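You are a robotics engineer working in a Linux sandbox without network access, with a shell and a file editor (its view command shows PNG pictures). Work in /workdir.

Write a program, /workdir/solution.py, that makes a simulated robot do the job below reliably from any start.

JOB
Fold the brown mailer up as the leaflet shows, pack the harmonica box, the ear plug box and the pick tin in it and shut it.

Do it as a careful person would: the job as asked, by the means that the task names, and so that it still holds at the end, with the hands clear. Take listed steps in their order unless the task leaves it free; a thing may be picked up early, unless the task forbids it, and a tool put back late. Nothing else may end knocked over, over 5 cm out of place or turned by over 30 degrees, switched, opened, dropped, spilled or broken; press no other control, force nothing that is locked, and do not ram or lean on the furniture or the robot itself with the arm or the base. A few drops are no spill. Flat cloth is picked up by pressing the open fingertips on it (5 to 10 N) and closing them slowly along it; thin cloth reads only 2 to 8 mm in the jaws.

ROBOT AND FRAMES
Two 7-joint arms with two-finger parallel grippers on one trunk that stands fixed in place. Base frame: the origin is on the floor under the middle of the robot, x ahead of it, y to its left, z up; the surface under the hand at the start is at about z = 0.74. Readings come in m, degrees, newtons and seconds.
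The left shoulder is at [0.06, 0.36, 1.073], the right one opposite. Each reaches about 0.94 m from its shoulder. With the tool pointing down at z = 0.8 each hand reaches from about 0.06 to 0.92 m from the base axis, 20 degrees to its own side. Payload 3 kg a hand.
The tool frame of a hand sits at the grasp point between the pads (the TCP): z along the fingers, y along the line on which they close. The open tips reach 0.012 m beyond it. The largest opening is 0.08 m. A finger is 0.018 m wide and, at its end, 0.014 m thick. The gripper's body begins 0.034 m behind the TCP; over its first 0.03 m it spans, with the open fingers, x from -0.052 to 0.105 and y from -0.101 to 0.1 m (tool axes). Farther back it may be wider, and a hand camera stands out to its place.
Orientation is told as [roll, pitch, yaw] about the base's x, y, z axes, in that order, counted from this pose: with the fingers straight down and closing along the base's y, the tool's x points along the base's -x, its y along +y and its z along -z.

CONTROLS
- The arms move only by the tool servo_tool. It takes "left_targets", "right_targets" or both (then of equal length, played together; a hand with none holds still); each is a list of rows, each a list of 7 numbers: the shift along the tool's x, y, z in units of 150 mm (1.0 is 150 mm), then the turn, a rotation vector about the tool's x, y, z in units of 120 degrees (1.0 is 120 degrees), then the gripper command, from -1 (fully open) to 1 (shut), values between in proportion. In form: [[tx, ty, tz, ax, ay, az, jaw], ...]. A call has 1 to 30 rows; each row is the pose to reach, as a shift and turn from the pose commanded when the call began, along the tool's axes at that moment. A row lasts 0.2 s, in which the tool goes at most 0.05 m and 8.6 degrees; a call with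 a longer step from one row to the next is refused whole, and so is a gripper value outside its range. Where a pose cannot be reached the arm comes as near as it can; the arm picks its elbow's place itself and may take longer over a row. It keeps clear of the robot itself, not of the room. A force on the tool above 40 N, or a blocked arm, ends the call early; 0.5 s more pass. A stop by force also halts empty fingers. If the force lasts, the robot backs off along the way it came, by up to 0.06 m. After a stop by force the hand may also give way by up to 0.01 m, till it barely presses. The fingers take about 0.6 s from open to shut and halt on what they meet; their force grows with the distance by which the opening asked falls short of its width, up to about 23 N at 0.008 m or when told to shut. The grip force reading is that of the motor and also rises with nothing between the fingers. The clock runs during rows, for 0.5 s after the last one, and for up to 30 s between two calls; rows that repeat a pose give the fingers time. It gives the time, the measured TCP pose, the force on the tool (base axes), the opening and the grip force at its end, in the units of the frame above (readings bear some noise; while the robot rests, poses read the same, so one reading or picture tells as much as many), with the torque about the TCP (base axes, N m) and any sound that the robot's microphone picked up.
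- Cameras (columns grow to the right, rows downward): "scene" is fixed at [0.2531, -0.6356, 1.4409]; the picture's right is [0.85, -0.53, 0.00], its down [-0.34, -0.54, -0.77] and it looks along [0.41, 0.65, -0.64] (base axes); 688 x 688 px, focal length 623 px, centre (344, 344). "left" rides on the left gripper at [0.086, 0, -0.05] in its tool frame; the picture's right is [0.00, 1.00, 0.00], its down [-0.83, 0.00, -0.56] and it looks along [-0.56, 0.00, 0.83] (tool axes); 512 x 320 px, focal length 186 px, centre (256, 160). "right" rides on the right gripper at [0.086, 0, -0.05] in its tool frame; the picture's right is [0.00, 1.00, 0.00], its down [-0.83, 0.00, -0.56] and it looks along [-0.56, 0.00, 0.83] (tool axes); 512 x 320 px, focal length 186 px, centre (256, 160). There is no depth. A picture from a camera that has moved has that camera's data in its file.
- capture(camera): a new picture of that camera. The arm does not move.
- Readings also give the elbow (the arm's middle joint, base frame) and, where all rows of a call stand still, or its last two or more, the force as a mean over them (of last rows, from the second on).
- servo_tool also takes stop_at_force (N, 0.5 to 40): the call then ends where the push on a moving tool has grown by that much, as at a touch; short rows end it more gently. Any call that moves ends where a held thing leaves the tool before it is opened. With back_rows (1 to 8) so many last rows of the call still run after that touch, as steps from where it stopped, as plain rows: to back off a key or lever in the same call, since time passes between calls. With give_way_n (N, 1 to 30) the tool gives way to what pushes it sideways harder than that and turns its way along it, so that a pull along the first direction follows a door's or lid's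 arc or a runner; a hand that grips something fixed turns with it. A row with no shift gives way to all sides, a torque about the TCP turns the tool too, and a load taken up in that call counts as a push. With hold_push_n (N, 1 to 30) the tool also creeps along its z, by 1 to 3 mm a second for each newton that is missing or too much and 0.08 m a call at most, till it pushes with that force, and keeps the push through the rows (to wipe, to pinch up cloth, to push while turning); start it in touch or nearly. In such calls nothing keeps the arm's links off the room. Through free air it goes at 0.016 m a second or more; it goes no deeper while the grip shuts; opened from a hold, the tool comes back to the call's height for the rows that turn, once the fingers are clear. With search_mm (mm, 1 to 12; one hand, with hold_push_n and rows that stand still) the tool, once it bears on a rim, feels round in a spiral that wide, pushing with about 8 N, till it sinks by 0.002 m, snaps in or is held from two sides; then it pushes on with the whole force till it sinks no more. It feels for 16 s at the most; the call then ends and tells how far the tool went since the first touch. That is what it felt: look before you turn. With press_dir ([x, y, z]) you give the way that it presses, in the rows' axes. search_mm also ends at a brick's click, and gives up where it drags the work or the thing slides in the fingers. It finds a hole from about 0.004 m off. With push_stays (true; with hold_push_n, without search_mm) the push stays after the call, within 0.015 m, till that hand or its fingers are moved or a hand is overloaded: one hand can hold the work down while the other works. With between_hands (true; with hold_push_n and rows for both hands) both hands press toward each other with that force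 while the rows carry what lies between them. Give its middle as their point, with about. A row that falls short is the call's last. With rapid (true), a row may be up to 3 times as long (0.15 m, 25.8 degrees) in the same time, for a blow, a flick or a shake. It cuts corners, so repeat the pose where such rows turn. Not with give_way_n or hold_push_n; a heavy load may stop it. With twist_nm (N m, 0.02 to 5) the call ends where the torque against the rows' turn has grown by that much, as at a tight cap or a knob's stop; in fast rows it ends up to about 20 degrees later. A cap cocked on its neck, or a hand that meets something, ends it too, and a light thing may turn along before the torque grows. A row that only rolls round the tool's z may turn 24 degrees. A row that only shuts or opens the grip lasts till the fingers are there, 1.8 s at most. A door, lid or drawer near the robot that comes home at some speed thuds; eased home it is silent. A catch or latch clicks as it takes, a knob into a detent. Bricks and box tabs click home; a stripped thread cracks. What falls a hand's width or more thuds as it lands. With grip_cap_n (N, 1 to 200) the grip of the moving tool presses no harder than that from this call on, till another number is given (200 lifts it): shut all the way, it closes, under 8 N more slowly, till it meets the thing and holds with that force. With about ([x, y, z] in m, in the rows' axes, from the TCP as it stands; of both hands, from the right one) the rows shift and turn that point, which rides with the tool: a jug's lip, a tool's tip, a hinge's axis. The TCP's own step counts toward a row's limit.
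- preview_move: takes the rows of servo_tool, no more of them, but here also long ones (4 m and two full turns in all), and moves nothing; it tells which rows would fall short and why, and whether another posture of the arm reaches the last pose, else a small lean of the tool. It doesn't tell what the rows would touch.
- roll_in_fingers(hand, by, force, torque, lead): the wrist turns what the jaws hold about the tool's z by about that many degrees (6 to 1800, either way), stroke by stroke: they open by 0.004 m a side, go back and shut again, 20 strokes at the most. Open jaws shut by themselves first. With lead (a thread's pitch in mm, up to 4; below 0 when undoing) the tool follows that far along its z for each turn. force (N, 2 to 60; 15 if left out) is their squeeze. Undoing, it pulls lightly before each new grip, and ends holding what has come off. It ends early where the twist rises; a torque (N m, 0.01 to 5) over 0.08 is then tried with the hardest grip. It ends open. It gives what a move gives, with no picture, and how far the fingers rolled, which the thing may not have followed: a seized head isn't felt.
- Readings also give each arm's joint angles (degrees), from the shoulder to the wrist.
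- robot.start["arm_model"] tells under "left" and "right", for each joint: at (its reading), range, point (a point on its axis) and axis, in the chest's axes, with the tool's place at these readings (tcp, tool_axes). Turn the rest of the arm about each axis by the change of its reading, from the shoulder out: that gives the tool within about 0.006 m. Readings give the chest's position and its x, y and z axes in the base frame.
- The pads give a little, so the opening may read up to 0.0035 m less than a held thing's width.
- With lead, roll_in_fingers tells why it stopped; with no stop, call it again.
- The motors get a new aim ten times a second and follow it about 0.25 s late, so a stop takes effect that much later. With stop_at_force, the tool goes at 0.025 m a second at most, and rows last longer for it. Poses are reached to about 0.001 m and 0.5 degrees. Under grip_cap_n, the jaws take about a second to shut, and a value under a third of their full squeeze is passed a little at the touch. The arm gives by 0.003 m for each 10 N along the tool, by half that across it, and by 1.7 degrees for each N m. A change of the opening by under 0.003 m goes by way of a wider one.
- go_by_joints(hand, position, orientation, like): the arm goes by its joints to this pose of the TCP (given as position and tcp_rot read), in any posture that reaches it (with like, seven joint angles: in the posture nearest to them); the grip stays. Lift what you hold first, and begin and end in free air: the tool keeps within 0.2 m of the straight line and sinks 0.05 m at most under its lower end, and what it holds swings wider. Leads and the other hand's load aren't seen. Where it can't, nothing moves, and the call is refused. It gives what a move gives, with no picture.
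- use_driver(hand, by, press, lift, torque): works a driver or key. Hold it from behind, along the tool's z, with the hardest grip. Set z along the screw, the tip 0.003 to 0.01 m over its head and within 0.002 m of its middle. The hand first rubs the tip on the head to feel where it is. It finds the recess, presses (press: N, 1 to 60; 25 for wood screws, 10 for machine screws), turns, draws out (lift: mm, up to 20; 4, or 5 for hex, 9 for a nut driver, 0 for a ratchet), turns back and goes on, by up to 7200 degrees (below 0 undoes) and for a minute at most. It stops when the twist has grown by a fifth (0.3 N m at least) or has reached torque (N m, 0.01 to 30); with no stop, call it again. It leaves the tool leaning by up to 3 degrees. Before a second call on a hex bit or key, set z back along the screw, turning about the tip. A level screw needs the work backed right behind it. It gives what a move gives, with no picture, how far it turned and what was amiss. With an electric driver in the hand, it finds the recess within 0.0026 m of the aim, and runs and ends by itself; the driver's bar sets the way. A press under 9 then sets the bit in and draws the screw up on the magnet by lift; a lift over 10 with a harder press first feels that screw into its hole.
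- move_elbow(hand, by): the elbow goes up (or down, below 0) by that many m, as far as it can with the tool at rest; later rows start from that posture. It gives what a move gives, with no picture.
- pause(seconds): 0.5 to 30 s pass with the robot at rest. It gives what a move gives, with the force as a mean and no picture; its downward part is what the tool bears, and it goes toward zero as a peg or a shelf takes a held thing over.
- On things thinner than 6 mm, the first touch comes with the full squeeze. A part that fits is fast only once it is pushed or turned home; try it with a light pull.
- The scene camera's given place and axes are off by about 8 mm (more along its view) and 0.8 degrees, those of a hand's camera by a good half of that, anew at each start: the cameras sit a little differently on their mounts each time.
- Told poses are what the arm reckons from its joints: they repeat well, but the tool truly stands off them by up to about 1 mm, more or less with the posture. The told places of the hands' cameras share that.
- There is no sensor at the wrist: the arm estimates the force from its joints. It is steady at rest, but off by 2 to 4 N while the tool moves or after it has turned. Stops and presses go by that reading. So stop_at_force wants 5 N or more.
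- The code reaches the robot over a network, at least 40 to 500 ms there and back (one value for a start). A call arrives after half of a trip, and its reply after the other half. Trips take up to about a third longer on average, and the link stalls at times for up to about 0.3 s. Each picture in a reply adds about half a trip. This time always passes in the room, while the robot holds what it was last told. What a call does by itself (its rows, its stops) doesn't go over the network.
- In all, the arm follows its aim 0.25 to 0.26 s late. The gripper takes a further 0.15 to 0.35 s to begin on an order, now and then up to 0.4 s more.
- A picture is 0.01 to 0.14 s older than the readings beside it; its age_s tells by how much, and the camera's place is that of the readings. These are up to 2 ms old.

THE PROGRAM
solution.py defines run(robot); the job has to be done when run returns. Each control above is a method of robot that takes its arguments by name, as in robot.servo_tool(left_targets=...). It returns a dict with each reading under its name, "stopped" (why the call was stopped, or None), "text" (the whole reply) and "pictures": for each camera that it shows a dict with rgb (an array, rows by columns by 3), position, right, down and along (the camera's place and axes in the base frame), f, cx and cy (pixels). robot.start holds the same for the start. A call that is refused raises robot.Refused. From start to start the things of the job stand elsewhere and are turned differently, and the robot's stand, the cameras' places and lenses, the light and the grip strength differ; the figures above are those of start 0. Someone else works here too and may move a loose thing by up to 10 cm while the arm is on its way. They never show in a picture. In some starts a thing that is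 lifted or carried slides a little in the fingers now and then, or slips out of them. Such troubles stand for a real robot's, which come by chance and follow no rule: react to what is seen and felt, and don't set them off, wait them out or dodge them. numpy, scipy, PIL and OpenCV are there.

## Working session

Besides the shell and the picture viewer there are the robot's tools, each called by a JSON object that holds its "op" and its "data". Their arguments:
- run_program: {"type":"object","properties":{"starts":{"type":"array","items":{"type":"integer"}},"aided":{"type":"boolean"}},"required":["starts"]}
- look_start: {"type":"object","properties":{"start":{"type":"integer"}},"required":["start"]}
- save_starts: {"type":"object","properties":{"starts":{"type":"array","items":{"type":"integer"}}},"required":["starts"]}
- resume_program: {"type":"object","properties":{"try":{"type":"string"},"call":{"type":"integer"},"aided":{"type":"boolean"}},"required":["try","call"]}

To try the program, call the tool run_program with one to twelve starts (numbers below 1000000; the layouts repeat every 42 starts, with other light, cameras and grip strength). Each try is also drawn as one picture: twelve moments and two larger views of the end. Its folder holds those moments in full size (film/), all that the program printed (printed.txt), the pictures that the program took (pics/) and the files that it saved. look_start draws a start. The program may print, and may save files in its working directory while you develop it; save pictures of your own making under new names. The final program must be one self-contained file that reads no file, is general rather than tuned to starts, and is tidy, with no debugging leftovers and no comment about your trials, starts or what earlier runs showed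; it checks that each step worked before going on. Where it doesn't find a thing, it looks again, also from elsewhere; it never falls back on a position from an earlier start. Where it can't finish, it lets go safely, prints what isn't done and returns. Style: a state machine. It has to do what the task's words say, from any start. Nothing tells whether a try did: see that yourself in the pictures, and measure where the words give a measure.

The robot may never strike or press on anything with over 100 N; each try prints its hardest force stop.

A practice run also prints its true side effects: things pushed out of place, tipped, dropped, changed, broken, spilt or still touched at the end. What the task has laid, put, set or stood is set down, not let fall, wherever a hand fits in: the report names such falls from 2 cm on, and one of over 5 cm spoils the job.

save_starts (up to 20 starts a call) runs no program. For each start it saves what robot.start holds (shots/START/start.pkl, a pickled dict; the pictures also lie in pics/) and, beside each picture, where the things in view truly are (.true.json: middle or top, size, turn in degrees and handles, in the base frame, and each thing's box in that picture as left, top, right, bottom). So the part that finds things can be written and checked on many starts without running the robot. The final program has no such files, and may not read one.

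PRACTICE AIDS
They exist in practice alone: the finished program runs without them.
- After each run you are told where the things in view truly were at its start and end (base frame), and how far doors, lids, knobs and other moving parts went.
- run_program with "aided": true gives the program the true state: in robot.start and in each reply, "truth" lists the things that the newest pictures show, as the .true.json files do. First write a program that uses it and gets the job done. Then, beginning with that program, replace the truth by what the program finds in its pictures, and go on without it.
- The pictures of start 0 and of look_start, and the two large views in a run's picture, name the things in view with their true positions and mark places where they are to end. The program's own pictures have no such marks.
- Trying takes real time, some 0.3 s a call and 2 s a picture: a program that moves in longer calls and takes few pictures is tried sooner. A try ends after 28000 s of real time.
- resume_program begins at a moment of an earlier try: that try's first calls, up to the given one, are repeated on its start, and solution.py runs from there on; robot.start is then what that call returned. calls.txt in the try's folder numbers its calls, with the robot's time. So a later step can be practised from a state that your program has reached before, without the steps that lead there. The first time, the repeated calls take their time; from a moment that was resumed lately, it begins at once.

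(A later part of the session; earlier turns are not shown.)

```bash
cd /workdir; cat dev/vsim.py; cat dev/many.sh; cat dev/ed.py
```

```text
"""Stand-in robot with pictures. usage: vsim.py START [FROM:TO] [key=value ...]"""
import sys,os,glob,time; sys.path.insert(0,'/workdir/dev')
os.environ['OPENBLAS_NUM_THREADS']='1'
from sim import *
cv2.setNumThreads(1)
def source(): return ''.join(open(f).read() for f in sorted(glob.glob('/workdir/src/*.py'))).replace('-6, -222','-6, -205')+open('/workdir/dev/dbg.py').read()
CAM=np.array([[0,1,0],[-.8267,0,-.5626],[-.5626,0,.8267]]).T
class VSim(Sim):
    def __init__(s,g,start,**k):
        s.g=g; s.rng=np.random.default_rng(start); s.hook=lambda:None; super().__init__(start,**k)
        s.mount={h:(s.rng.normal(size=3)*[.003,.003,.004],rmat(np.radians(s.rng.normal(size=3)*.3))) for h in s.cmd}
    def servo_tool(s,**k):
        for h in s.cmd:
            x=np.array(k.get(h+'_targets',[[0]*7])); x=np.vstack([np.zeros(7),x]); R=Rot.from_rotvec(x[:,3:6]*120,degrees=True)
            if len(x)>31 or np.linalg.norm(np.diff(x[:,:3],axis=0),axis=1).max()*150>50 or np.degrees((R[:-1].inv()*R[1:]).magnitude()).max()>8.6 or abs(x[:,6]).max()>1: raise Refused('bad rows')
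        s.hook(); r=super().servo_tool(**k)
        for n in 'LR':
            if s.d.eq_active[s.m.eq(n+'lock').id]:
                for j,a in ((n+'O',90),(n+'T',83),(n+'I',97)): s.m.jnt_range[s.m.joint(j).id]=np.radians([a-1,a+1])
                if n=='R':
                    for j in ('FW','BW'): s.m.jnt_range[s.m.joint(j).id,0]=np.radians(84)
        return r
    def pause(s,seconds):
        r=super().pause(seconds); i=s.names.index('BW')
        if seconds>6 and s.d.qpos[s.qa[i]]>np.radians(143):
            s.rest[i]=92; s.mx[i]=160
            for n in('LBE','RBE'): j=s.names.index(n); s.rest[j]=-40; s.mx[j]=70
        return r
    def cardpolys(s):
        out=[]; g=s.g
        for n,pan in g['PANELS'].items():
            k='base' if n=='floor' else g['SHORT'][n]; B=s.d.body(k); W=lambda P,z:np.c_[np.array(P)-PAN[k][1],np.full(len(P),z)]/1000@B.xmat.reshape(3,3).T+B.xpos
            a,b=W(pan.outline,1.5),W(pan.outline,-1.5); out+=[(a[::-1],(195,160,120)),(b,(175,130,90))]
            out+=[(np.array([a[i-1],a[i],b[i],b[i-1]]),(160,125,90)) for i in range(len(a))]
            if k=='base': out+=[(W(P,1.6),(80,60,40)) for P in g['SLOTS']]
        return out
    def capture(s,camera):
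        r=s.reply(); B=s.d.body(camera); R=B.xmat.reshape(3,3); e=B.xpos+R@[.086,0,-.05]; C=R@CAM; dp,dR=s.mount[camera]; et,Ct=e+C@dp,C@dR
        k=2; im=np.full((320*k,512*k,3),(120,96,82),'u1'); zb=np.zeros(im.shape[:2],'f4'); f=186.3*k; c=np.array([256*k-.5,160*k-.5]); sun=np.array([-.3,-.4,.87])
        for n in PAN: s.col[n]=None
        own=[camera[0]+'.'+n for n in('cam','stalk')]; keep={n:s.col[n] for n in own}; s.col.update(dict.fromkeys(own))
        PP=s.polys(())+s.cardpolys(); s.col.update(keep); s.col.update(dict.fromkeys(PAN,(190,145,95)))
        for P,col in PP:
            n=np.cross(P-P[0],np.roll(P,-1,0)-P[0]).sum(0); n/=np.linalg.norm(n)+1e-15; Q=(P-et)@Ct; nc=n@Ct; d=nc@Q[0]
            if d>-1e-5 or Q[:,2].max()<.02: continue
            if Q[:,2].min()<.02:
                o=[]
                for a,b in zip(Q,np.roll(Q,-1,0)):
                    if a[2]>=.02: o.append(a)
                    if (a[2]>=.02)!=(b[2]>=.02): o.append(a+(b-a)*(.02-a[2])/(b[2]-a[2]))
                Q=np.array(o)
            q=Q[:,:2]/Q[:,2:]*f+c; lo=np.maximum(np.floor(q.min(0)),0).astype(int); hi=np.minimum(np.ceil(q.max(0))+1,im.shape[1::-1]).astype(int)
            if (hi<=lo).any(): continue
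            mk=np.zeros((hi-lo)[::-1],'u1'); cv2.fillPoly(mk,[np.round((q-lo)*16).astype('i4')],1,8,4)
            w=((nc[0]*(np.arange(lo[0],hi[0])-c[0])/f/d).astype('f4')+((nc[1]*(np.arange(lo[1],hi[1])-c[1])/f+nc[2])/d).astype('f4')[:,None]).clip(1/Q[:,2].max(),1/Q[:,2].min())
            Z=zb[lo[1]:hi[1],lo[0]:hi[0]]; ok=(mk>0)&(w>Z); Z[ok]=w[ok]; im[lo[1]:hi[1],lo[0]:hi[0]][ok]=np.array(col)*(.62+.38*(n@sun))
        im=cv2.GaussianBlur(cv2.resize(im.astype('f4'),(512,320),interpolation=cv2.INTER_AREA),(0,0),.6)+s.rng.normal(size=(320,512,3))*1.2
        r['pictures']={camera:dict(rgb=im.clip(0,255).astype('u1'),position=e.copy(),right=C[:,0],down=C[:,1],along=C[:,2],f=186.3,cx=256.,cy=160.)}; return r
class Stop(BaseException): pass
def main(start,span_=':',tags='',views='',kw='',patch='',tag='',cols=6):
    start=int(start); a,b=span_.split(':'); d=f'/workdir/tmp/s{start}{tag}'; os.makedirs(d,exist_ok=True); os.chdir(d)
    open('sol.py','w').write(source()); g={'__name__':'sol','SIM':True}; exec(compile(source(),d+'/sol.py','exec'),g)
    S=VSim(g,start,**eval('dict(%s)'%kw)); vk=eval('dict(%s)'%views); exec(patch,{**globals(),'S':S,'g':g})
    if a: S.restore(f'{a}.st'); g['RESUME']=open(f'{a}.js','rb').read()
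    def enter(i,blob,first):
        S.stage=i
        if first and not (a and i==int(a)): S.dump(f'{i}.st'); open(f'{i}.js','wb').write(blob)
        if b and i>int(b): raise Stop
    g['ENTER']=enter; g['SHOT']=lambda t:S.shot(t,**vk) if t in tags.split(',') else None
    try: g['run'](S)
    except Stop: pass
    finally:
        pickle.dump(S.path,open('path.pkl','wb'))
        if S.frames: S.save(int(cols))
if __name__=='__main__':
    main(*[x for x in sys.argv[1:] if '=' not in x],**dict(x.split('=',1) for x in sys.argv[1:] if '=' in x))
# many.sh "starts" FROM:TO [more args]
cd /workdir; S="$1"; R="$2"; shift; shift
echo $S | tr ' ' '\n' | xargs -P2 -I{} sh -c 'n=$1; shift; python3 dev/vsim.py $n "$@" > tmp/$n.log 2>&1' _ {} "$R" "$@"
def edit(f,*pairs):
    p='/workdir/src/'+[x for x in __import__('os').listdir('/workdir/src') if x.startswith(f)][0] if '/' not in f else f; s=open(p).read()
    for a,b in zip(pairs[::2],pairs[1::2]):
        if isinstance(a,tuple):
            assert s.count(a[0])==1,('start',a[0],s.count(a[0])); i=s.index(a[0]); j=s.index(a[1],i+1) if a[1] else len(s); s=s[:i]+b+s[j:]
        else:
            assert s.count(a)==1,(a,s.count(a)); s=s.replace(a,b)
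    open(p,'w').write(s)
```

```bash
cd /workdir; cat dev/sim.py | cut -c1-260
```

```text
"""My own rough stand-in for the robot, for planning motions."""
import numpy as np, mujoco, cv2, sys, pickle
from scipy.spatial.transform import Rotation as Rot
from scipy.spatial import ConvexHull
sys.path.insert(0,'/workdir/dev')
import tools
R0=np.diag([-1.,1.,-1.])
def rmat(v): return Rot.from_rotvec(v).as_matrix()
def rvec(R): return Rot.from_matrix(R).as_rotvec()
def rect(x0,x1,y0,y1): return [(x0,y0),(x1,y0),(x1,y1),(x0,y1)]
# name: parent, pivot, axis, crease length, outline
PAN={'base':(None,(0,0),None,0,rect(-49,49,-88.2,88.2)),
 'FW':('base',(-49,0),(0,1,0),170,rect(-123,-49,-86,86)),
 'BW':('base',(49,0),(0,-1,0),170,rect(49,122.1,-86,86)),
 'LID':('BW',(122.1,0),(0,-1,0),154,rect(122.1,216.6,-78,78)),
 'TF':('LID',(216.6,0),(0,-1,0),144,[(216.6,-72),(257,-72),(275,-65),(282,-47),(282,47),(275,65),(257,72),(216.6,72)])}
for n,s in(('L',1),('R',-1)):
    m=lambda P,sx=1:[(sx*x,s*y) for x,y in P]
    ear=[(52.5,84.8),(119.5,84.8),(119,104),(104,129),(56,129),(52.5,125)]
    PAN[n+'FE']=('FW',(-86,s*84.8),(s,0,0),67,m(ear,-1))
    PAN[n+'BE']=('BW',(86,s*84.8),(s,0,0),67,m(ear))
    PAN[n+'O']=('base',(0,s*88.2),(s,0,0),100,m(rect(-50.5,50.5,88.2,161.3)))
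    PAN[n+'T']=(n+'O',(0,s*161.3),(s,0,0),101,m(rect(-46,46,161.3,168.1)))
    PAN[n+'I']=(n+'T',(0,s*168.1),(s,0,0),92,m([(-46,168.1),(46,168.1),(43,239.3),(-43,239.3)]))
    PAN[n+'W']=('LID',(168,s*77.2),(s,0,0),84,m([(126,77.2),(209,77.2),(186,140.5),(165,140.5),(146,121),(133,100)]))
LONG={'FW':'front wall','BW':'back wall','LID':'lid','TF':'tuck flap'}
for n,w in(('L','left'),('R','right')):
    LONG.update({n+'FE':w+' front ear',n+'BE':w+' back ear',n+'O':w+' outer wall',n+'T':w+' wall top',n+'I':w+' inner wall',n+'W':w+' lid wing'})
def slab(P,t=1.5): return np.array([(x,y,z) for x,y in P for z in(-t,t)],float)
def stack(L): return np.array([(sx*x,y,z) for z,x,y0,y1 in L for sx in(-1,1) for y in(y0,y1)],float)
def cyl(r,z0,z1,n=12): return np.array([(r*np.cos(a),r*np.sin(a),z) for a in np.arange(n)*2*np.pi/n for z in(z0,z1)])
def box(c,h,R=np.eye(3)): return np.array([(a,b,d) for a in(-1,1) for b in(-1,1) for d in(-1,1)])*h@R.T+c
Rs=rmat([0,np.radians(55),0])
HAND={'body':stack([(-34,17,-92,92),(-40,21,-101,100),(-85,26,-103,100),(-104,31,-96,70)]),'l7':cyl(44,-108,-290),
 'pilot':stack([(-108,22,-88,0),(-140,22,-88,0)]),
 'blk':box([-40,0,-65],[12,16,21]),'cam':box([86,0,-50],[14,14,14],Rs),'stalk':box([52,0,-74],[5,5,35],Rs)}
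FING={'tip':stack([(12,8.7,0,13.5),(-6,8.8,0,14.5)]),'root':stack([(-6,8.8,8,14.5),(-27,10.5,17,26),(-36,10.5,17,26)])}
ITEMS={'harmonica box':(106,32,22,.05,(40,70,170)),'ear plug box':(68,48,18,.02,(40,150,70)),'pick tin':(61,37,17,.02,(200,40,40))}
class Refused(Exception): pass
def fk(mod,q):
    R=np.eye(3); t=np.zeros(3); P=[];Ax=[]
    for p,a,d in zip(mod['point'],mod['axis'],np.radians(np.array(q)-mod['at'])):
        p=np.array(p);a=np.array(a); P.append(R@p+t); Ax.append(R@a)
        r=rmat(a*d); t=t+R@(p-r@p); R=R@r
    o=np.array([0,0,1.073])
    return R@mod['tcp']+t+o,R@np.array(mod['tool_axes']).T,np.array(P)+o,np.array(Ax)
def ik(mod,q,p,R):
    rg=np.array(mod['range']); q=np.array(q,float); mid=rg.mean(1); hw=(rg[:,1]-rg[:,0])/2
    for it in range(40):
        t,Rc,P,Ax=fk(mod,q); e=np.r_[p-t,0.3*rvec(R@Rc.T)]
        if it>1 and np.abs(e).max()<3e-4: break
        J=np.vstack([np.cross(Ax,t-P).T,0.3*Ax.T]); Ji=J.T@np.linalg.inv(J@J.T+1e-4*np.eye(6))
        g=-np.sign(q-mid)*np.radians(np.maximum(0,np.abs(q-mid)-hw+20))*.12*(it<1)
        if it<1 and mod['point'][1][1]>0: g[2]-=np.radians(np.clip(q[2]-5,-8,8))*.3
        q=np.clip(q+np.clip(np.degrees(Ji@e+(np.eye(7)-Ji@J)@g),-12,12),rg[:,0],rg[:,1])
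    return q,np.linalg.norm(e)
from scipy.spatial import cKDTree
def cloud(V,step):
    H=ConvexHull(V); out=[]
    for a,b,c in V[H.simplices]:
        n=int(max(np.linalg.norm(a-b),np.linalg.norm(a-c),np.linalg.norm(b-c))/step)+1
        out+=[a+(b-a)*i/n+(c-a)*j/n for i in range(n+1) for j in range(n+1-i)]
    out=np.array(out); return out[np.unique(np.round(out/step),axis=0,return_index=True)[1]]/1000
CL={k:cloud(V,14) for k,V in {**HAND,'tip':box([0,0,-11],[9,20,23]),'wrist':cyl(52,-125,50),'fore':cyl(55,0,390)}.items()}; CN=np.concatenate([[k]*len(v) for k,v in CL.items()])
def zto(z): z=z/np.linalg.norm(z); x=np.cross(z,[.3,.1,.9]); x/=np.linalg.norm(x); return np.array([x,np.cross(z,x),z])
def armcloud(mod,q):
    t,R,P,Ax=fk(mod,q)
    return np.vstack([v@zto(Ax[5])+P[5] if k=='wrist' else v@zto(P[3]-P[5])+P[5] if k=='fore' else v@R.T+t for k,v in CL.items()])
def clearance(mod,q):
    a,b=armcloud(mod['left'],q['left']),armcloud(mod['right'],q['right']); d,j=cKDTree(a).query(b,distance_upper_bound=.06); i=d.argmin()
    return (d[i]*1000,CN[j[i]]+'/'+CN[i]) if d[i]<1 else (60,'')
class Sim:
    Refused=Refused
    def __init__(s,start=1,pose=None,mu_f=0.6,mu_c=0.5,mu_t=0.55,kk=1.0,angles=None,lock=(),items=True,noslip=3):
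        T=tools.truth(start); st=tools.start(start); s.mod=st['arm_model']; s.kk=kk
        s.meshes={}; s.col={}
        def geom(name,V,col,cls,mass=None):
            s.meshes[name]=V/1000; s.col[name]=col
            return f'<geom name="{name}" type="mesh" mesh="{name}" class="{cls}"'+(f' mass="{mass}"' if mass else '')+'/>'
        def body(n):
            par,pv,ax,L,P=PAN[n]; V=slab(P)-[*pv,0]
            g=geom(n,V,(190,145,95),'card',max(ConvexHull(P).volume*0.5e-6,5e-4))+''.join(body(k) for k in PAN if PAN[k][0]==n)
            if par is None: return g
            d=(np.array(pv)-PAN[par][1])/1000
            return f'<body name="{n}" pos="{d[0]} {d[1]} 0"><joint name="{n}" axis="{ax[0]} {ax[1]} {ax[2]}" range="-160 160" damping="{L*3e-5}" armature="2e-5" frictionloss="{L*5e-5}"/>{g}</body>'
        if pose is None: pose=(*T['brown mailer']['centre'][:2],T['brown mailer']['yaw']+90)
        sh=np.array(T.get('folded blue baby shirt',{'centre':[.545,-.295,.77]})['centre']); s.off=off=sh-[.545,-.295,.77]+{8:(-.05,0,0),16:(-.05,.05,0),18:(-.05,.05,0),25:(.1,.05,0),33:(0,.1,0),38:(-.05,0,0)}.get(start,0)
        if start==34: T.update({'ear plug box':dict(centre=[.36,-.05],yaw=70),'pick tin':dict(centre=[.58,.02],yaw=120)})
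        x=f'<body name="base" pos="{pose[0]} {pose[1]} 0.7415" euler="0 0 {pose[2]}"><freejoint name="base"/>{body("base")}</body>'
        s.boxes={}
        def sbox(n,c,h,col,cls='table',e=''):
            s.boxes[n]=np.array(h); s.col[n]=col
            return f'<geom name="{n}" type="box" pos="{c[0]} {c[1]} {c[2]}" size="{h[0]} {h[1]} {h[2]}" class="{cls}" {e}/>'
        x+='<geom name="table" type="plane" pos="0 0 0.74" size="2 2 .1" class="table"/>'
        x+=sbox('tabletop',off+[.655,-.3,.72],[.3,.73,.0195],(225,195,130),e='contype="0" conaffinity="0"')
        x+=sbox('shirts',off+[.55,-.295,.76],[.093,.083,.02],(70,120,170))+sbox('leaflet',off+[.775,-.225,.873],[.004,.21,.15],(230,230,230),e='euler="0 28 0"')
        x+=sbox('roomwall',off+[1.0,0,1.2],[.02,1,.46],None)
        for n,(a,b,c,m,col) in ITEMS.items():
            if items and n in T:
                t=T[n]; x+=f'<body name="{n}" pos="{t["centre"][0]} {t["centre"][1]} {0.74+c/2000}" euler="0 0 {t["yaw"]}"><freejoint name="{n}"/>'+sbox(n,[0,0,0],np.array([a,b,c])/2000,col,'card',f'mass="{m}"')+'</body>'
        eq=''
        for h in('left','right'):
            H=h[0]; p=st[h+'_position']
            x+=f'<body name="{h}" pos="{p[0]} {p[1]} {p[2]}" quat="0 0 1 0" gravcomp="1"><freejoint name="{h}"/><inertial pos="0 0 0" mass="3" diaginertia=".03 .03 .03"/>'
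            for k,V in HAND.items(): x+=geom(H+'.'+k,V,(50,50,50) if k in('cam','stalk','blk') else (225,225,240) if h=='left' else (240,225,225),'hand')
            for sg,f in((1,'p'),(-1,'m')):
                x+=f'<body name="{H}{f}" gravcomp="1"><joint name="{H}{f}" type="slide" axis="0 {sg} 0" range="0 0.0402" damping="60" armature="0.3"/>'+''.join(geom(f'{H}.{k}{f}',V*[1,sg,1],(60,60,60) if k=='tip' else (170,170,170),'finger',.01) for k,V in FIN
            x+='</body>'; eq+=f'<joint joint1="{H}p" joint2="{H}m" solref="0.004 1"/>'
            x+=f'<body name="{H}w" mocap="true" pos="0 {2 if H=="l" else -2} 2">'+geom(H+'.wrist',cyl(52,-125,50),(200,200,200),'arm'+H)+'</body>'
            x+=f'<body name="{H}f" mocap="true" pos="1 {2 if H=="l" else -2} 2">'+geom(H+'.fore',cyl(55,0,390),(200,200,200),'arm'+H)+'</body>'
        ex=''.join(f'<exclude body1="{a}" body2="{b}"/>' for h in('left','right') for a,b in((h[0]+'p',h[0]+'m'),(h,h[0]+'w'),(h,h[0]+'f')))
        xml=f'''<mujoco><option timestep="0.002" integrator="implicitfast" cone="elliptic" impratio="5" noslip_iterations="{noslip}"/>
<default><geom solref="0.005 1" solimp="0.97 0.995 0.001"/><default class="card"><geom friction="{mu_c}"/></default><default class="table"><geom friction="{mu_t}" priority="1"/></default>
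<default class="hand"><geom friction="0.6" priority="2"/></default><default class="arml"><geom friction="0.6"/></default><default class="armr"><geom friction="0.6"/></default><default class="finger"><geom friction="{mu_f}" priority="2"/></default></default>
<asset>{''.join(f'<mesh name="{n}" vertex="{" ".join("%.5f"%v for v in V.ravel())}"/>' for n,V in s.meshes.items())}</asset>
<worldbody>{x}</worldbody><contact>{ex}</contact><equality>{eq}{''.join(f'<connect name="{n}lock" body1="{n}I" body2="base" anchor="0 {sg*.073} 0" active="false" solref="0.02 1"/>' for n,sg in(("L",1),("R",-1)))}</equality></mujoco>'''
        s.m=m=mujoco.MjModel.from_xml_string(xml); s.d=d=mujoco.MjData(m)
        for n,sg in(('L',1),('R',-1)): m.eq_data[m.eq(n+'lock').id,3:6]=[0,sg*.0814,0]
        s.names=[n for n in PAN if n!='base']; s.jid=[m.joint(n).id for n in s.names]; s.qa=m.jnt_qposadr[s.jid]; s.L=np.array([PAN[n][3] for n in s.names]); s.mx=np.zeros(16); s.rest=np.zeros(16)
        for n,v in (angles or {}).items():
            i=s.names.index(n); v=v if isinstance(v,tuple) else (v,v/.6+14); d.qpos[s.qa[i]]=np.radians(v[0]); s.mx[i]=v[1]; s.rest[i]=.59*max(0,v[1]-14)
        for n in lock: d.eq_active[m.eq(n+'lock').id]=1
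        s.cmd={h:[np.array(st[h+'_position']),R0.copy(),0.08] for h in('left','right')}; s.q={h:np.array(s.mod[h]['at']) for h in s.cmd}; s.cap={h:23 for h in s.cmd}
        s.F={h:np.zeros(3) for h in s.cmd}; s.con={}; s.near=(60,''); s.sound=[]; s.frames=[]; s.fast=1; s.path=[]; s.stage=''; s.home=None
        s.hid={h:(m.body(h).id,m.jnt_dofadr[m.joint(h).id],m.jnt_qposadr[m.joint(h[0]+'p').id],m.jnt_dofadr[m.joint(h[0]+'p').id]) for h in s.cmd}
        for h,(b,v,_,_) in s.hid.items(): m.dof_damping[v:v+3]=130; m.dof_damping[v+3:v+6]=2
        s.gn=[m.geom(i).name for i in range(m.ngeom)]
        mujoco.mj_forward(m,d); s.play({},0.3); s.con={}; s.start=s.reply(); s.start['arm_model']=s.mod
    def play(s,tg,dur):
        m,d=s.m,s.d; n=max(1,int(round(dur/0.004))); a={h:[c[0].copy(),c[1].copy(),c[2]] for h,c in s.cmd.items()}
        qs={}; dq=np.zeros(3); f6=np.zeros(6)
        for h in s.cmd:
            t=tg.get(h,a[h]); q0=np.roll(Rot.from_matrix(a[h][1]).as_quat(),1); q1=np.roll(Rot.from_matrix(t[1]).as_quat(),1)
            qs[h]=(a[h][0],t[0]-a[h][0],q0,q1*np.sign(q0@q1)-q0,t[2]); s.cmd[h]=list(t)
            if h in tg or d.time==0:
                s.q[h],e=ik(s.mod[h],s.q[h],t[0],t[1])
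                if e>2e-3: s.con[(h,'UNREACH')]=max(s.con.get((h,'UNREACH'),0),e*1000)
                _,_,P,Ax=fk(s.mod[h],s.q[h])
                for k,z in(('w',Ax[5]),('f',P[3]-P[5])):
                    i=m.body(h[0]+k).mocapid[0]; d.mocap_pos[i]=P[5]; mujoco.mju_quatZ2Vec(d.mocap_quat[i],z/np.linalg.norm(z))
        if tg:
            s.path.append((s.stage,{h:(c[0].copy(),c[1].copy()) for h,c in s.cmd.items()},s.home)); s.home=None
            for h in tg:
                if s.q[h][5]<8: s.con[(h,'J6LOW')]=max(s.con.get((h,'J6LOW'),0),10-s.q[h][5])
        if tg: s.near=min(s.near,clearance(s.mod,s.q))
        for i in range(n):
            u=(i+1)/n
            for h,(p0,dp,q0,dqq,g) in qs.items():
                b,v,fq,fv=s.hid[h]; R=d.xmat[b].reshape(3,3); e=p0+dp*u-d.xpos[b]; z=R[:,2]
                F=e*[2000,1500,2700]; s.F[h]=-F+130*d.qvel[v:v+3]; q=q0+dqq*u; mujoco.mju_normalize4(q); mujoco.mju_subQuat(dq,q,d.xquat[b])
                d.qfrc_applied[v:v+3]=F; d.qfrc_applied[v+3:v+6]=34*dq
                d.qfrc_applied[fv:fv+2]=min(23,max(-s.cap[h],2900*((g if g>1e-4 else -.008)-d.qpos[fq]-d.qpos[fq+1])))
                m.dof_damping[fv:fv+2]=max(60,abs(d.qfrc_applied[fv])/0.067)
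            if i%5==0:
                th=np.degrees(d.qpos[s.qa]); s.mx=np.maximum(s.mx,th)
                s.mx=np.maximum(s.mx,-th); rg=14+.41*np.maximum(0,s.mx-14); ri=14+.48*np.maximum(0,s.mx-14); s.rest=np.clip(s.rest,th-ri,th+ri)
                d_=.545*th-s.rest; s.rest+=np.where((d_*th>0)&(np.abs(th)>20),d_,0)*.02/3*s.fast
                m.qpos_spring[s.qa]=np.radians(s.rest); m.jnt_stiffness[s.jid]=s.kk*s.L/170*np.interp(s.mx,[14,64,90,150],[.12,.09,.082,.075])/np.radians(rg)
                for k,sg in(('L',1),('R',-1)):
                    e=m.eq(k+'lock').id
                    if not d.eq_active[e]:
                        B=d.body(k+'I'); Z=d.body('base'); tip=(B.xpos+B.xmat.reshape(3,3)[:,1]*sg*.073-Z.xpos)@Z.xmat.reshape(3,3)
                        if tip[1]*sg>.074 and tip[1]*sg<.088 and tip[2]<.007 and max(f[2] for f in s.F.values())>14: d.eq_active[e]=1; s.sound.append('click')
                tot={}
                for j in range(d.ncon):
                    g1,g2=d.contact.geom[j]; k=tuple(sorted((s.gn[g1],s.gn[g2])))
                    if 'table' in k and '.' not in k[0]: continue
                    mujoco.mj_contactForce(m,d,j,f6); tot[k]=tot.get(k,0)+f6[0]
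                for k,f in tot.items(): s.con[k]=max(s.con.get(k,0),f)
            mujoco.mj_step(m,d,2)
    def reply(s,stopped=None):
        d=s.d; r={'stopped':stopped,'text':'t: 0'+('\n'+stopped if stopped else '')+''.join('\nheard: '+x for x in s.sound),'t':d.time,'pictures':{}}
        if s.sound: r['sound']='a click'
        s.sound=[]
        for h,(b,v,fq,fv) in s.hid.items():
            r[h+'_position']=d.xpos[b].round(4).tolist(); r[h+'_tcp_rot']=Rot.from_matrix(d.xmat[b].reshape(3,3)@R0).as_euler('xyz',degrees=True).round(2).tolist()
            r[h+'_wrist_force']=s.F[h].round(1).tolist(); r[h+'_grip_width']=d.qpos[fq]+d.qpos[fq+1]; r[h+'_joint angles']=s.q[h].round(1).tolist(); r[h+'_grasp_force']=max(0,-d.qfrc_applied[fv])
        R=d.body('base').xmat.reshape(3,3)
        T=[{'name':'brown mailer','centre':d.body('base').xpos.tolist(),'yaw':np.degrees(np.arctan2(R[1,0],R[0,0]))-90,'tilt':int(round(np.degrees(np.arccos(min(1,R[2,2])))))}]
        T+=[{'name':'brown mailer '+LONG[n],'now':float(np.degrees(d.qpos[a])),'pivot':d.body(n).xpos.tolist()} for n,a in zip(s.names,s.qa)]
        for n in ITEMS:
            if n in s.boxes:
                R=d.body(n).xmat.reshape(3,3); T.append({'name':n,'centre':d.body(n).xpos.tolist(),'yaw':np.degrees(np.arctan2(R[1,0],R[0,0])),'tilt':int(round(np.degrees(np.arccos(min(1,R[2,2])))))})
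        r['truth']=T; r['contacts']=' '.join(f'{a}~{b}:{f:.0f}' for (a,b),f in s.con.items() if f>(.3 if '.' in a+b else 2) and not ('.tip' in a+b and f>9)); s.con={}
        if s.near[0]<22: r['contacts']+=f' NEAR-{s.near[1]}:{-s.near[0]:.0f}'
        s.near=(60,'')
        return r
    def servo_tool(s,left_targets=None,right_targets=None,stop_at_force=None,grip_cap_n=None):
        P={h:np.array(x) for h,x in(('left',left_targets),('right',right_targets)) if x}; a={h:list(s.cmd[h]) for h in P}; F0=dict(s.F); stop=None
        if grip_cap_n:
            for h in P: s.cap[h]=min(23,grip_cap_n)
        for i in range(len(next(iter(P.values())))):
            tg={h:[a[h][0]+a[h][1]@x[i,:3]*.15,a[h][1]@rmat(np.radians(x[i,3:6]*120)),(1-x[i,6])*.04] for h,x in P.items()}
            mv=max(np.linalg.norm(tg[h][0]-s.cmd[h][0])+np.linalg.norm(rvec(tg[h][1].T@s.cmd[h][1])) for h in P); dg=max(abs(tg[h][2]-s.cmd[h][2]) for h in P)
            s.play(tg,max(0.2,dg/.08*.7) if mv<1e-6 else 0.2)
            for h in s.cmd:
                if np.linalg.norm(s.F[h])>40 or (stop_at_force and h in P and np.linalg.norm(s.F[h]-F0[h])>stop_at_force): stop=f'stopped in row {i+1} ({h} hand): force; commanded pose'
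            if stop:
                for h in P: b=s.hid[h][0]; s.cmd[h][:2]=s.d.xpos[b].copy(),s.d.xmat[b].reshape(3,3).copy()
                break
        s.play({},0.3); return s.reply(stop)
    def dump(s,f): pickle.dump((s.d.qpos.copy(),s.d.eq_active.copy(),s.d.time,s.mx,s.rest,s.cmd,s.q,s.cap,s.d.mocap_pos.copy(),s.d.mocap_quat.copy()),open(f,'wb'))
    def restore(s,f):
        s.d.qpos[:],s.d.eq_active[:],s.d.time,s.mx,s.rest,s.cmd,s.q,s.cap,s.d.mocap_pos[:],s.d.mocap_quat[:]=pickle.load(open(f,'rb'))
        mujoco.mj_forward(s.m,s.d); s.play({},0.1); s.con={}; s.start=s.reply(); s.start['arm_model']=s.mod
    def go_by_joints(s,hand,position,orientation,like):
        p=np.array(position); R=Rot.from_euler('xyz',orientation,degrees=True).as_matrix()@R0; q,e=ik(s.mod[hand],like,p,R); q0=s.q[hand].copy()
        for u in np.linspace(0,1,9)[1:]:
            s.q[hand]=q0+(q-q0)*u; s.play({hand:[*fk(s.mod[hand],s.q[hand])[:2],s.cmd[hand][2]]},.2)
        s.home=hand; s.play({hand:[p,R,s.cmd[hand][2]]},0.4); return s.reply()
    def pause(s,seconds): s.fast=seconds; s.play({},1); s.fast=1; return s.reply()
    def capture(s,camera): r=s.reply(); r['pictures']={camera:None}; return r
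    def polys(s,skip=('fore',)):
        if not hasattr(s,'faces'):
            s.faces={n:(V,faces(V)) for n,V in {**s.meshes,**{n:box([0,0,0],h) for n,h in s.boxes.items()}}.items()}
        out=[]
        for n,(V,F) in s.faces.items():
            if s.col[n] is None or n[2:] in skip: continue
            o=s.d.geom(n) if n in s.boxes else s.d.body(int(s.m.geom(n).bodyid[0])); Wd=V@o.xmat.reshape(3,3).T+o.xpos
            out+=[(Wd[f],s.col[n]) for f in F]
        return out
    def shot(s,label,views=((180,15),(90,10),(215,45)),span=.42,size=330,at=(0,0,.1)):
        B=s.d.body('base'); R=B.xmat.reshape(3,3); a=np.degrees(np.arctan2(R[1,0],R[0,0])); P=s.polys()
        for k,(az,el) in enumerate(views): s.frames.append((render(P,B.xpos+R@at,az+a,el,span,size),label if k==0 else ''))
    def save(s,cols=6,path='/workdir/v/a.png'): tools.sheet([f for f,_ in s.frames],cols,path,[l for _,l in s.frames])
def faces(V):
    H=ConvexHull(V); out=[]; seen=[]
    for e in H.equations:
        if any(np.abs(e-q).max()<1e-5 for q in seen): continue
        seen.append(e); i=np.where(np.abs(V@e[:3]+e[3])<1e-7)[0]; c=V[i]-V[i].mean(0); u=c[0]; w=np.cross(e[:3],u)
        out.append(i[np.argsort(np.arctan2(c@w,c@u))])
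    return out
def render(polys,at,az,el,span,size):
    az,el=np.radians([az,el]); e=np.array([np.cos(az)*np.cos(el),np.sin(az)*np.cos(el),np.sin(el)]); r=np.array([-np.sin(az),np.cos(az),0]); C=np.array([r,np.cross(r,e),-e])
    im=np.full((size,size,3),255,'u1'); zb=np.full((size,size),1e9); Y,X=np.mgrid[:size,:size]
    for P,col in polys:
        Q=(P-at)@C.T*size/span+[size/2,size/2,0]; n=np.cross(Q-Q.mean(0),np.roll(Q,-1,0)-Q.mean(0)).sum(0); n/=np.linalg.norm(n)+1e-12
        if n[2]>-1e-3: continue
        mk=np.zeros((size,size),'u1'); q=np.round(Q[:,:2]).astype('i4'); cv2.fillConvexPoly(mk,q,1); cv2.polylines(mk,[q],True,2); y,x=np.nonzero(mk)
        z=np.clip(Q[0,2]-(n[0]*(x-Q[0,0])+n[1]*(y-Q[0,1]))/n[2],Q[:,2].min(),Q[:,2].max()); ok=z<zb[y,x]; y,x=y[ok],x[ok]; zb[y,x]=z[ok]
        im[y,x]=np.outer(np.where(mk[y,x]==2,.45,1),np.array(col)*(.7+.3*abs(n@[.3,.5,.81])))
    return im
def load(*files):
    g={'__name__':'sol'}; exec(compile(''.join(open('/workdir/dev/'+f).read() for f in files),'sol','exec'),g)
    import builtins; g['print']=builtins.print; return g

def swivel(mod,q,sd):
    t,R,P,Ax=fk(mod,q); a=P[5]-P[1]; a/=np.linalg.norm(a); e=P[3]-P[1]; up=np.array([0,0,1.])-a*a[2]; up/=np.linalg.norm(up)
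    return np.degrees(np.arctan2(sd*e@np.cross(up,a),e@up))
def with_swivel(mod,q,p,R,sd,psi):
    q,_=ik(mod,q,p,R)
    for it in range(200):
        t,Rc,P,Ax=fk(mod,q); n=np.linalg.svd(np.vstack([np.cross(Ax,t-P).T,Ax.T]))[2][-1]; a=swivel(mod,q,sd); d=swivel(mod,q+n,sd)-a
        if abs(a-psi)<.5: break
        q,_=ik(mod,q+n*np.clip((psi-a)/d,-4,4),p,R)
    return q
```

```bash
cd /workdir; cat dev/vt.py | cut -c1-240; cat dev/lay.py | cut -c1-240; ls shots | wc -l; ls shots | tr '\n' ' '
```

```text
import sys,os,time; sys.path.insert(0,'/workdir/dev')
os.environ['OPENBLAS_NUM_THREADS']='1'
from tools import *
import tools
np.set_printoptions(precision=2,suppress=True,linewidth=200)
def src(upto='z'): return ''.join(open(f).read() for f in sorted(glob.glob('/workdir/src/*.py')) if os.path.basename(f)[0]<=upto)
exec(compile(src(os.environ.get('UPTO','d')),'sol','exec'))
LONGN={'front':'front wall','back':'back wall','lid':'lid','flap':'tuck flap'}
for h in HANDS: LONGN.update({h+' front ear':h+' front ear',h+' back ear':h+' back ear',h+' wing':h+' lid wing',h+' outer':h+' outer wall',h+' top':h+' wall top',h+' inner':h+' inner wall'})
def zero(): return {**{k:0. for k in POSE+NAMES[1:]+MOUNTS},'mount doubt':MOUNT_DOUBT}
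def hands_of(r): return {h:(np.array(r[h+'_position'])*1000,Rotation.from_euler('xyz',r[h+'_tcp_rot'],degrees=True).as_matrix()@DOWN,r[h+'_grip_width']*1000) for h in HANDS}
def true_state(T,fresh=None):
    s=zero(); m=T['brown mailer']; s.update(x=m['centre'][0]*1000,y=m['centre'][1]*1000,yaw=wrap(m['yaw']+90),tilt=m['tilt'])
    for k,n in LONGN.items():
        if 'brown mailer '+n in T: s[k]=T['brown mailer '+n]['now']
    P=[];Q=[]
    for k,n in LONGN.items():
        t=(fresh or T).get('brown mailer '+n)
        if t:
            z=dict(s,x=0,y=0,yaw=0); R,sh=BLANK.frames(z); i=NAMES.index(k); p=R[i]@[*np.mean(PANELS[k].crease,0),0]+sh[i]
            if 'ear' not in k and 'wing' not in k and p[2]<750: P.append(complex(*p[:2])); Q.append(complex(*t['pivot'][:2])*1000)
    if len(P)>2:
        P,Q=np.array(P+[0]),np.array(Q+[complex(s['x'],s['y'])]); r=((Q-Q.mean())*(P-P.mean()).conj()).sum(); r/=abs(r); c=Q.mean()-r*P.mean(); s.update(x=c.real,y=c.imag,yaw=np.degrees(np.angle(r)))
    return s
def groups(run):
    """[(call, [views], truth dict, fresh truth)] for each bunch of captures"""
    run=glob.glob('/workdir/runs/'+run+'*')[0]; R=recs(run); fs=[f for f in sorted(glob.glob(run+'/pics/*.png')) if not os.path.basename(f).startswith('000')]
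    caps=[i for i,(n,k,r) in enumerate(R) if n=='capture']; fs=fs[len(fs)-len(caps):]; F=dict(zip(caps,fs)); last={}; T={}; out=[]
    for i,(n,k,r) in enumerate(R):
        last.update(r); T.update({t['name']:t for t in r.get('truth') or []})
        if n!='capture': continue
        if not out or R[i-1][0]!='capture': out.append([i,[],None,{}])
        out[-1][2]=dict(T); out[-1][3].update({t['name']:t for t in r.get('truth') or []})
        if k['camera']!='scene': v=View(k['camera'],loadpic(F[i]),hands_of(last)); v.file=F[i]; out[-1][1].append(v)
    return out
def overlay(v,st,z=1.9):
    im=cv2.resize(np.clip((v.rgb/255.)**.8*280,0,255).astype('u1'),None,fx=z,fy=z,interpolation=cv2.INTER_CUBIC)
    P,al,sharp=BLANK.edges(st); seen=sharp&v.shows(st,P); seen[seen]=~BLANK.hides(st,v.camera(st)[0],P[seen])
    if not seen.any(): return im
    px=v.project(st,P[seen]); t=v.project(st,(P+al)[seen])-px; t/=np.linalg.norm(t,axis=1,keepdims=True); o,w=v.steps_near(px,t); b=(w*np.exp(-.5*(o/1.2)**2)).max(1)
    for p,k in zip(px,b): cv2.circle(im,tuple(np.round(((p+.5)*z-.5)*16).astype(int)),14,(0,255,0) if k>.35 else (255,0,255),-1,cv2.LINE_AA,4)
    return im
def mount_doubt(*hs): return MOUNT_DOUBT
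def sup(f): a=np.concatenate(list(f.support.values())); return f'{a.mean():.2f}/{len(a)}'
def start_views(s):
    st=start(s); return [View(h,st['pictures'][h],hands_of(st)) for h in HANDS]
import sys; sys.path.insert(0,'/workdir/dev')
from sim import *
ims=[]
for k in range(40):
    T=tools.truth(k); im=np.full((190,250,3),255,'u1')
    sh=T.get('folded blue baby shirt')
    if not sh or 'brown mailer' not in T: ims.append(im); continue
    off=np.array(sh['centre'][:2])-[.545,-.295]
    px=lambda P:np.round(np.stack([(0.62-(np.array(P)-off)[:,1])*240,(1.0-(np.array(P)-off)[:,0])*240],1)).astype('i4')
    cv2.fillPoly(im,[px(np.array(rect(.355,.94,-.6,.43))+off)],(235,220,180))
    def rot(t): a=np.radians(t); return np.array([[np.cos(a),-np.sin(a)],[np.sin(a),np.cos(a)]])
    m=T['brown mailer']
    for n,p in PAN.items(): cv2.fillPoly(im,[px(np.array(p[4])@rot(m['yaw']+90).T/1000+m['centre'][:2])],(120,70,30) if n=='FW' else (190,145,95))
    for n,col in (('harmonica box',(40,70,170)),('ear plug box',(40,150,70)),('pick tin',(200,40,40)),('folded blue baby shirt',(110,150,200)),('mailer leaflet',(150,150,150))):
        if n in T: t=T[n]; a,b=np.array(t['size'][:2])/2; cv2.fillPoly(im,[px(np.array(rect(-a,a,-b,b))@rot(t['yaw']).T+t['centre'][:2])],col)
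    cv2.putText(im,'%.2f %.2f'%tuple(off),(3,185),0,.4,(0,0,0)); ims.append(im)
tools.sheet(ims,7,labels=range(40))
40
0 1 10 11 12 13 14 15 16 17 18 19 2 20 21 22 23 24 25 26 27 28 29 3 30 31 32 33 34 35 36 37 38 39 4 5 6 7 8 9 
```

```bash
cd /workdir; grep -n "survey" runs/057_start115/log.txt | head; sed -n '/-- 5 slide/,$p' runs/057_start115/log.txt | cut -c1-200 | head -40; echo; sed -n '/-- 7 raise/,$p' runs/057_start116/log.txt | cut -c1-200 | head -20; grep -h "  survey" runs/057_*/log.txt | cut -c1-170
```

```text
1:-- 0 survey #0
8:  survey 488.1 137.4 112.4 true 488.0 137.0 113.0 corner [252. 424.] {'e': '283 -163 77', 'p': '514 -87 129', 'h': '408 -126 50'}
-- 5 slide the blank into place #43
  loc #45 q=0.62 v2 0.3s moved -1 1 -0 err -0.7 0.1 -0.2
  meas FW=66 true 66
  5.1 #46 t=114 l50 R50 
  5.2 #47 t=116 l50 R3  | 505 289 45 0
  5.3 #48 t=118 L50 r3 
  5.4 #49 t=122 l50 r3  | 506 289 45 0
  5.5 #50 t=128 l50 R3  | 491 297 0 0
  loc #52 q=0.56 v2 0.3s moved -1 -2 -0 err -0.8 -1.1 -0.3
-- 6 crease the back wall #52
  6.1 #53 t=132 L0 r3 
  6.2 #54 t=135 L0[2 0 13] r3 
  6.3 #55 t=141 l0[2 2 13] R3 FW=39 BW=61 | 519 296 1 63
  6.4 #56 t=147 l0[2 2 13] r3 
  6.5 #57 t=150 l0[3 3 11] R3 FW=48 BW=37 | 501 297 0 38
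  6.6 #58 t=152 L0 r3 BW=35 | 502 297 0 36
  6.7 #59 t=154 L0 r3 FW=50 | 503 297 0 35
  6.8 #60 t=159 l0 R3 FW=65 BW=27 | 491 297 0 0
  loc #62 q=0.52 v2 0.4s moved -0 0 0 err -1.2 -0.9 -0.2
  meas BW=27 true 27
-- 7 raise the back wall #62
  7.1 #63 t=168 L0 r3 
  7.2 #64 t=170 L0 r3  NOTE stopped in row 7 (left hand): the force on the tool passed its limit at 40 N 
  7.3 #65 t=174 L0 r3  | 492 297 0 0 NOTE stopped in row 19 (left hand): the force on the tool passed its limit at 40 N 
  7.4 #66 t=179 L0 r3  | 493 296 0 0 NOTE stopped in row 17 (left hand): the force on the tool passed its limit at 40 N 
Stopped at "raise the back wall": a hand is blocked.
Not done: raise the back wall, set the back wall, fold the right front ear, fold the right back ear, fold the left front ear, fold the left back ear, straighten the back wall, roll in the left wall, r
  7.5 #67 t=183 L10 r3  | 491 296 0 0 NOTE stopped in row 14 (left hand): the force on the tool passed its limit at 45 N 
  7.6 #68 t=187 L10[-2 -1 -7] R3  NOTE stopped in row 15 (left hand): the force on the tool passed its limit at 40 N 
  7.7 #69 t=190 L10 R3  | 491 296 0 1 NOTE stopped in row 15 (left hand): the force on the tool passed its limit at 40 N 
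  7.8 #70 t=193 l10 R50 FW=62 | 470 294 -7 26
  7.9 #71 t=197 l10 R60 
END FW=62 BW=26 LID=0 TF=-0 LFE=-0 LBE=1 LW=1 LO=0 LT=0 LI=0 RFE=0 RBE=0 RW=0 RO=0 RT=-0 RI=-0

-- 7 raise the back wall #49
  7.1 #50 t=113 L0 r3 
  7.2 #51 t=115 L4[-6 -3 4] r3  | 476 249 0 0 NOTE stopped in row 7 (left hand): the force on the tool passed its limit at 43 N 
  7.3 #52 t=118 L0 r3  | 475 249 0 0 NOTE stopped in row 13 (left hand): the force on the tool passed its limit at 42 N 
  7.4 #53 t=122 L0 r3  | 476 249 0 0 NOTE stopped in row 16 (left hand): the force on the tool passed its limit at 40 N 
Stopped at "raise the back wall": a hand is blocked.
Not done: raise the back wall, set the back wall, fold the right front ear, fold the right back ear, fold the left front ear, fold the left back ear, straighten the back wall, roll in the left wall, r
  7.5 #54 t=126 L10 r3  | 475 249 0 0 NOTE stopped in row 14 (left hand): the force on the tool passed its limit at 40 N 
  7.6 #55 t=130 L10 r3  NOTE stopped in row 20 (left hand): the force on the tool passed its limit at 45 N 
  7.7 #56 t=134 L10 r3  NOTE stopped in row 17 (left hand): the force on the tool passed its limit at 44 N 
  7.8 #57 t=137 l10 R50 FW=62 | 456 246 -6 26
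  7.9 #58 t=140 l10 R60 
END FW=62 BW=26 LID=0 TF=-0 LFE=0 LBE=1 LW=1 LO=0 LT=-0 LI=-0 RFE=0 RBE=0 RW=0 RO=0 RT=-0 RI=-0
  survey 641.6 135.7 139.9 true 642.0 135.0 140.0 corner [352. 376.] {'e': '399 -66 120', 'p': '622 -81 175', 'h': '509 -142 170'}
  survey 569.7 197.4 -39.9 true 570.0 197.0 140.0 corner [352. 384.] {'e': '399 -66 121', 'p': '622 -81 -5', 'h': '508 -141 170'}
  survey 573.2 203.7 0.0 true 574.0 204.0 0.0 corner [444. 432.] {'e': '506 -150 93', 'h': '663 -142 9', 'p': '697 14 65'}
  survey 577.4 65.8 13.4 true 577.0 64.0 13.0 corner [400. 332.] {'e': '471 -229 63', 'p': '441 -133 50', 'h': '673 -203 47'}
  survey 475.9 120.0 73.8 true 476.0 120.0 74.0 corner [292. 384.] {'e': '368 -173 63', 'p': '565 -105 111', 'h': '408 -74 178'}
  survey 488.1 137.4 112.4 true 488.0 137.0 113.0 corner [252. 424.] {'e': '283 -163 77', 'p': '514 -87 129', 'h': '408 -126 50'}
  survey 416.0 131.5 -6.2 true 415.0 131.0 -6.0 corner [248. 376.] {'e': '338 -176 62', 'p': '521 -61 13', 'h': '488 -180 36'}
  survey 528.1 212.1 -3.9 true 528.0 211.0 -4.0 corner [348. 424.] {'e': '426 -68 8', 'p': '631 42 13', 'h': '567 -140 166'}
  survey 577.4 256.1 -20.2 true 577.0 256.0 -20.0 corner [400. 520.] {'e': '448 -47 74', 'h': '565 -46 179', 'p': '673 -4 82'}
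  survey 600.6 226.9 109.6 true 601.0 226.0 110.0 corner [292. 536.] {'e': '363 1 67', 'p': '569 11 114', 'h': '468 14 160'}
  survey 600.6 226.9 109.6 true 557.0 354.0 110.0 corner [292. 536.] {'e': '363 1 67', 'p': '569 11 114', 'h': '468 14 160'}
  survey 556.5 355.0 109.5 true 557.0 354.0 110.0 corner [300. 528.] {'e': '364 1 67', 'p': '569 11 114', 'h': '469 14 160'}
  survey 494.9 13.4 16.9 true 496.0 14.0 17.0 corner [292. 336.] {'e': '353 -170 83', 'p': '604 -243 112'}
  survey 571.2 158.8 26.9 true 570.0 158.0 27.0 corner [448. 428.] {'e': '528 -106 51', 'p': '761 -34 17', 'h': '652 -134 2'}
  survey 536.8 67.5 104.5 true 538.0 67.0 105.0 corner [300. 388.] {'e': '356 -154 107', 'p': '587 -133 149', 'h': '479 -144 87'}
```

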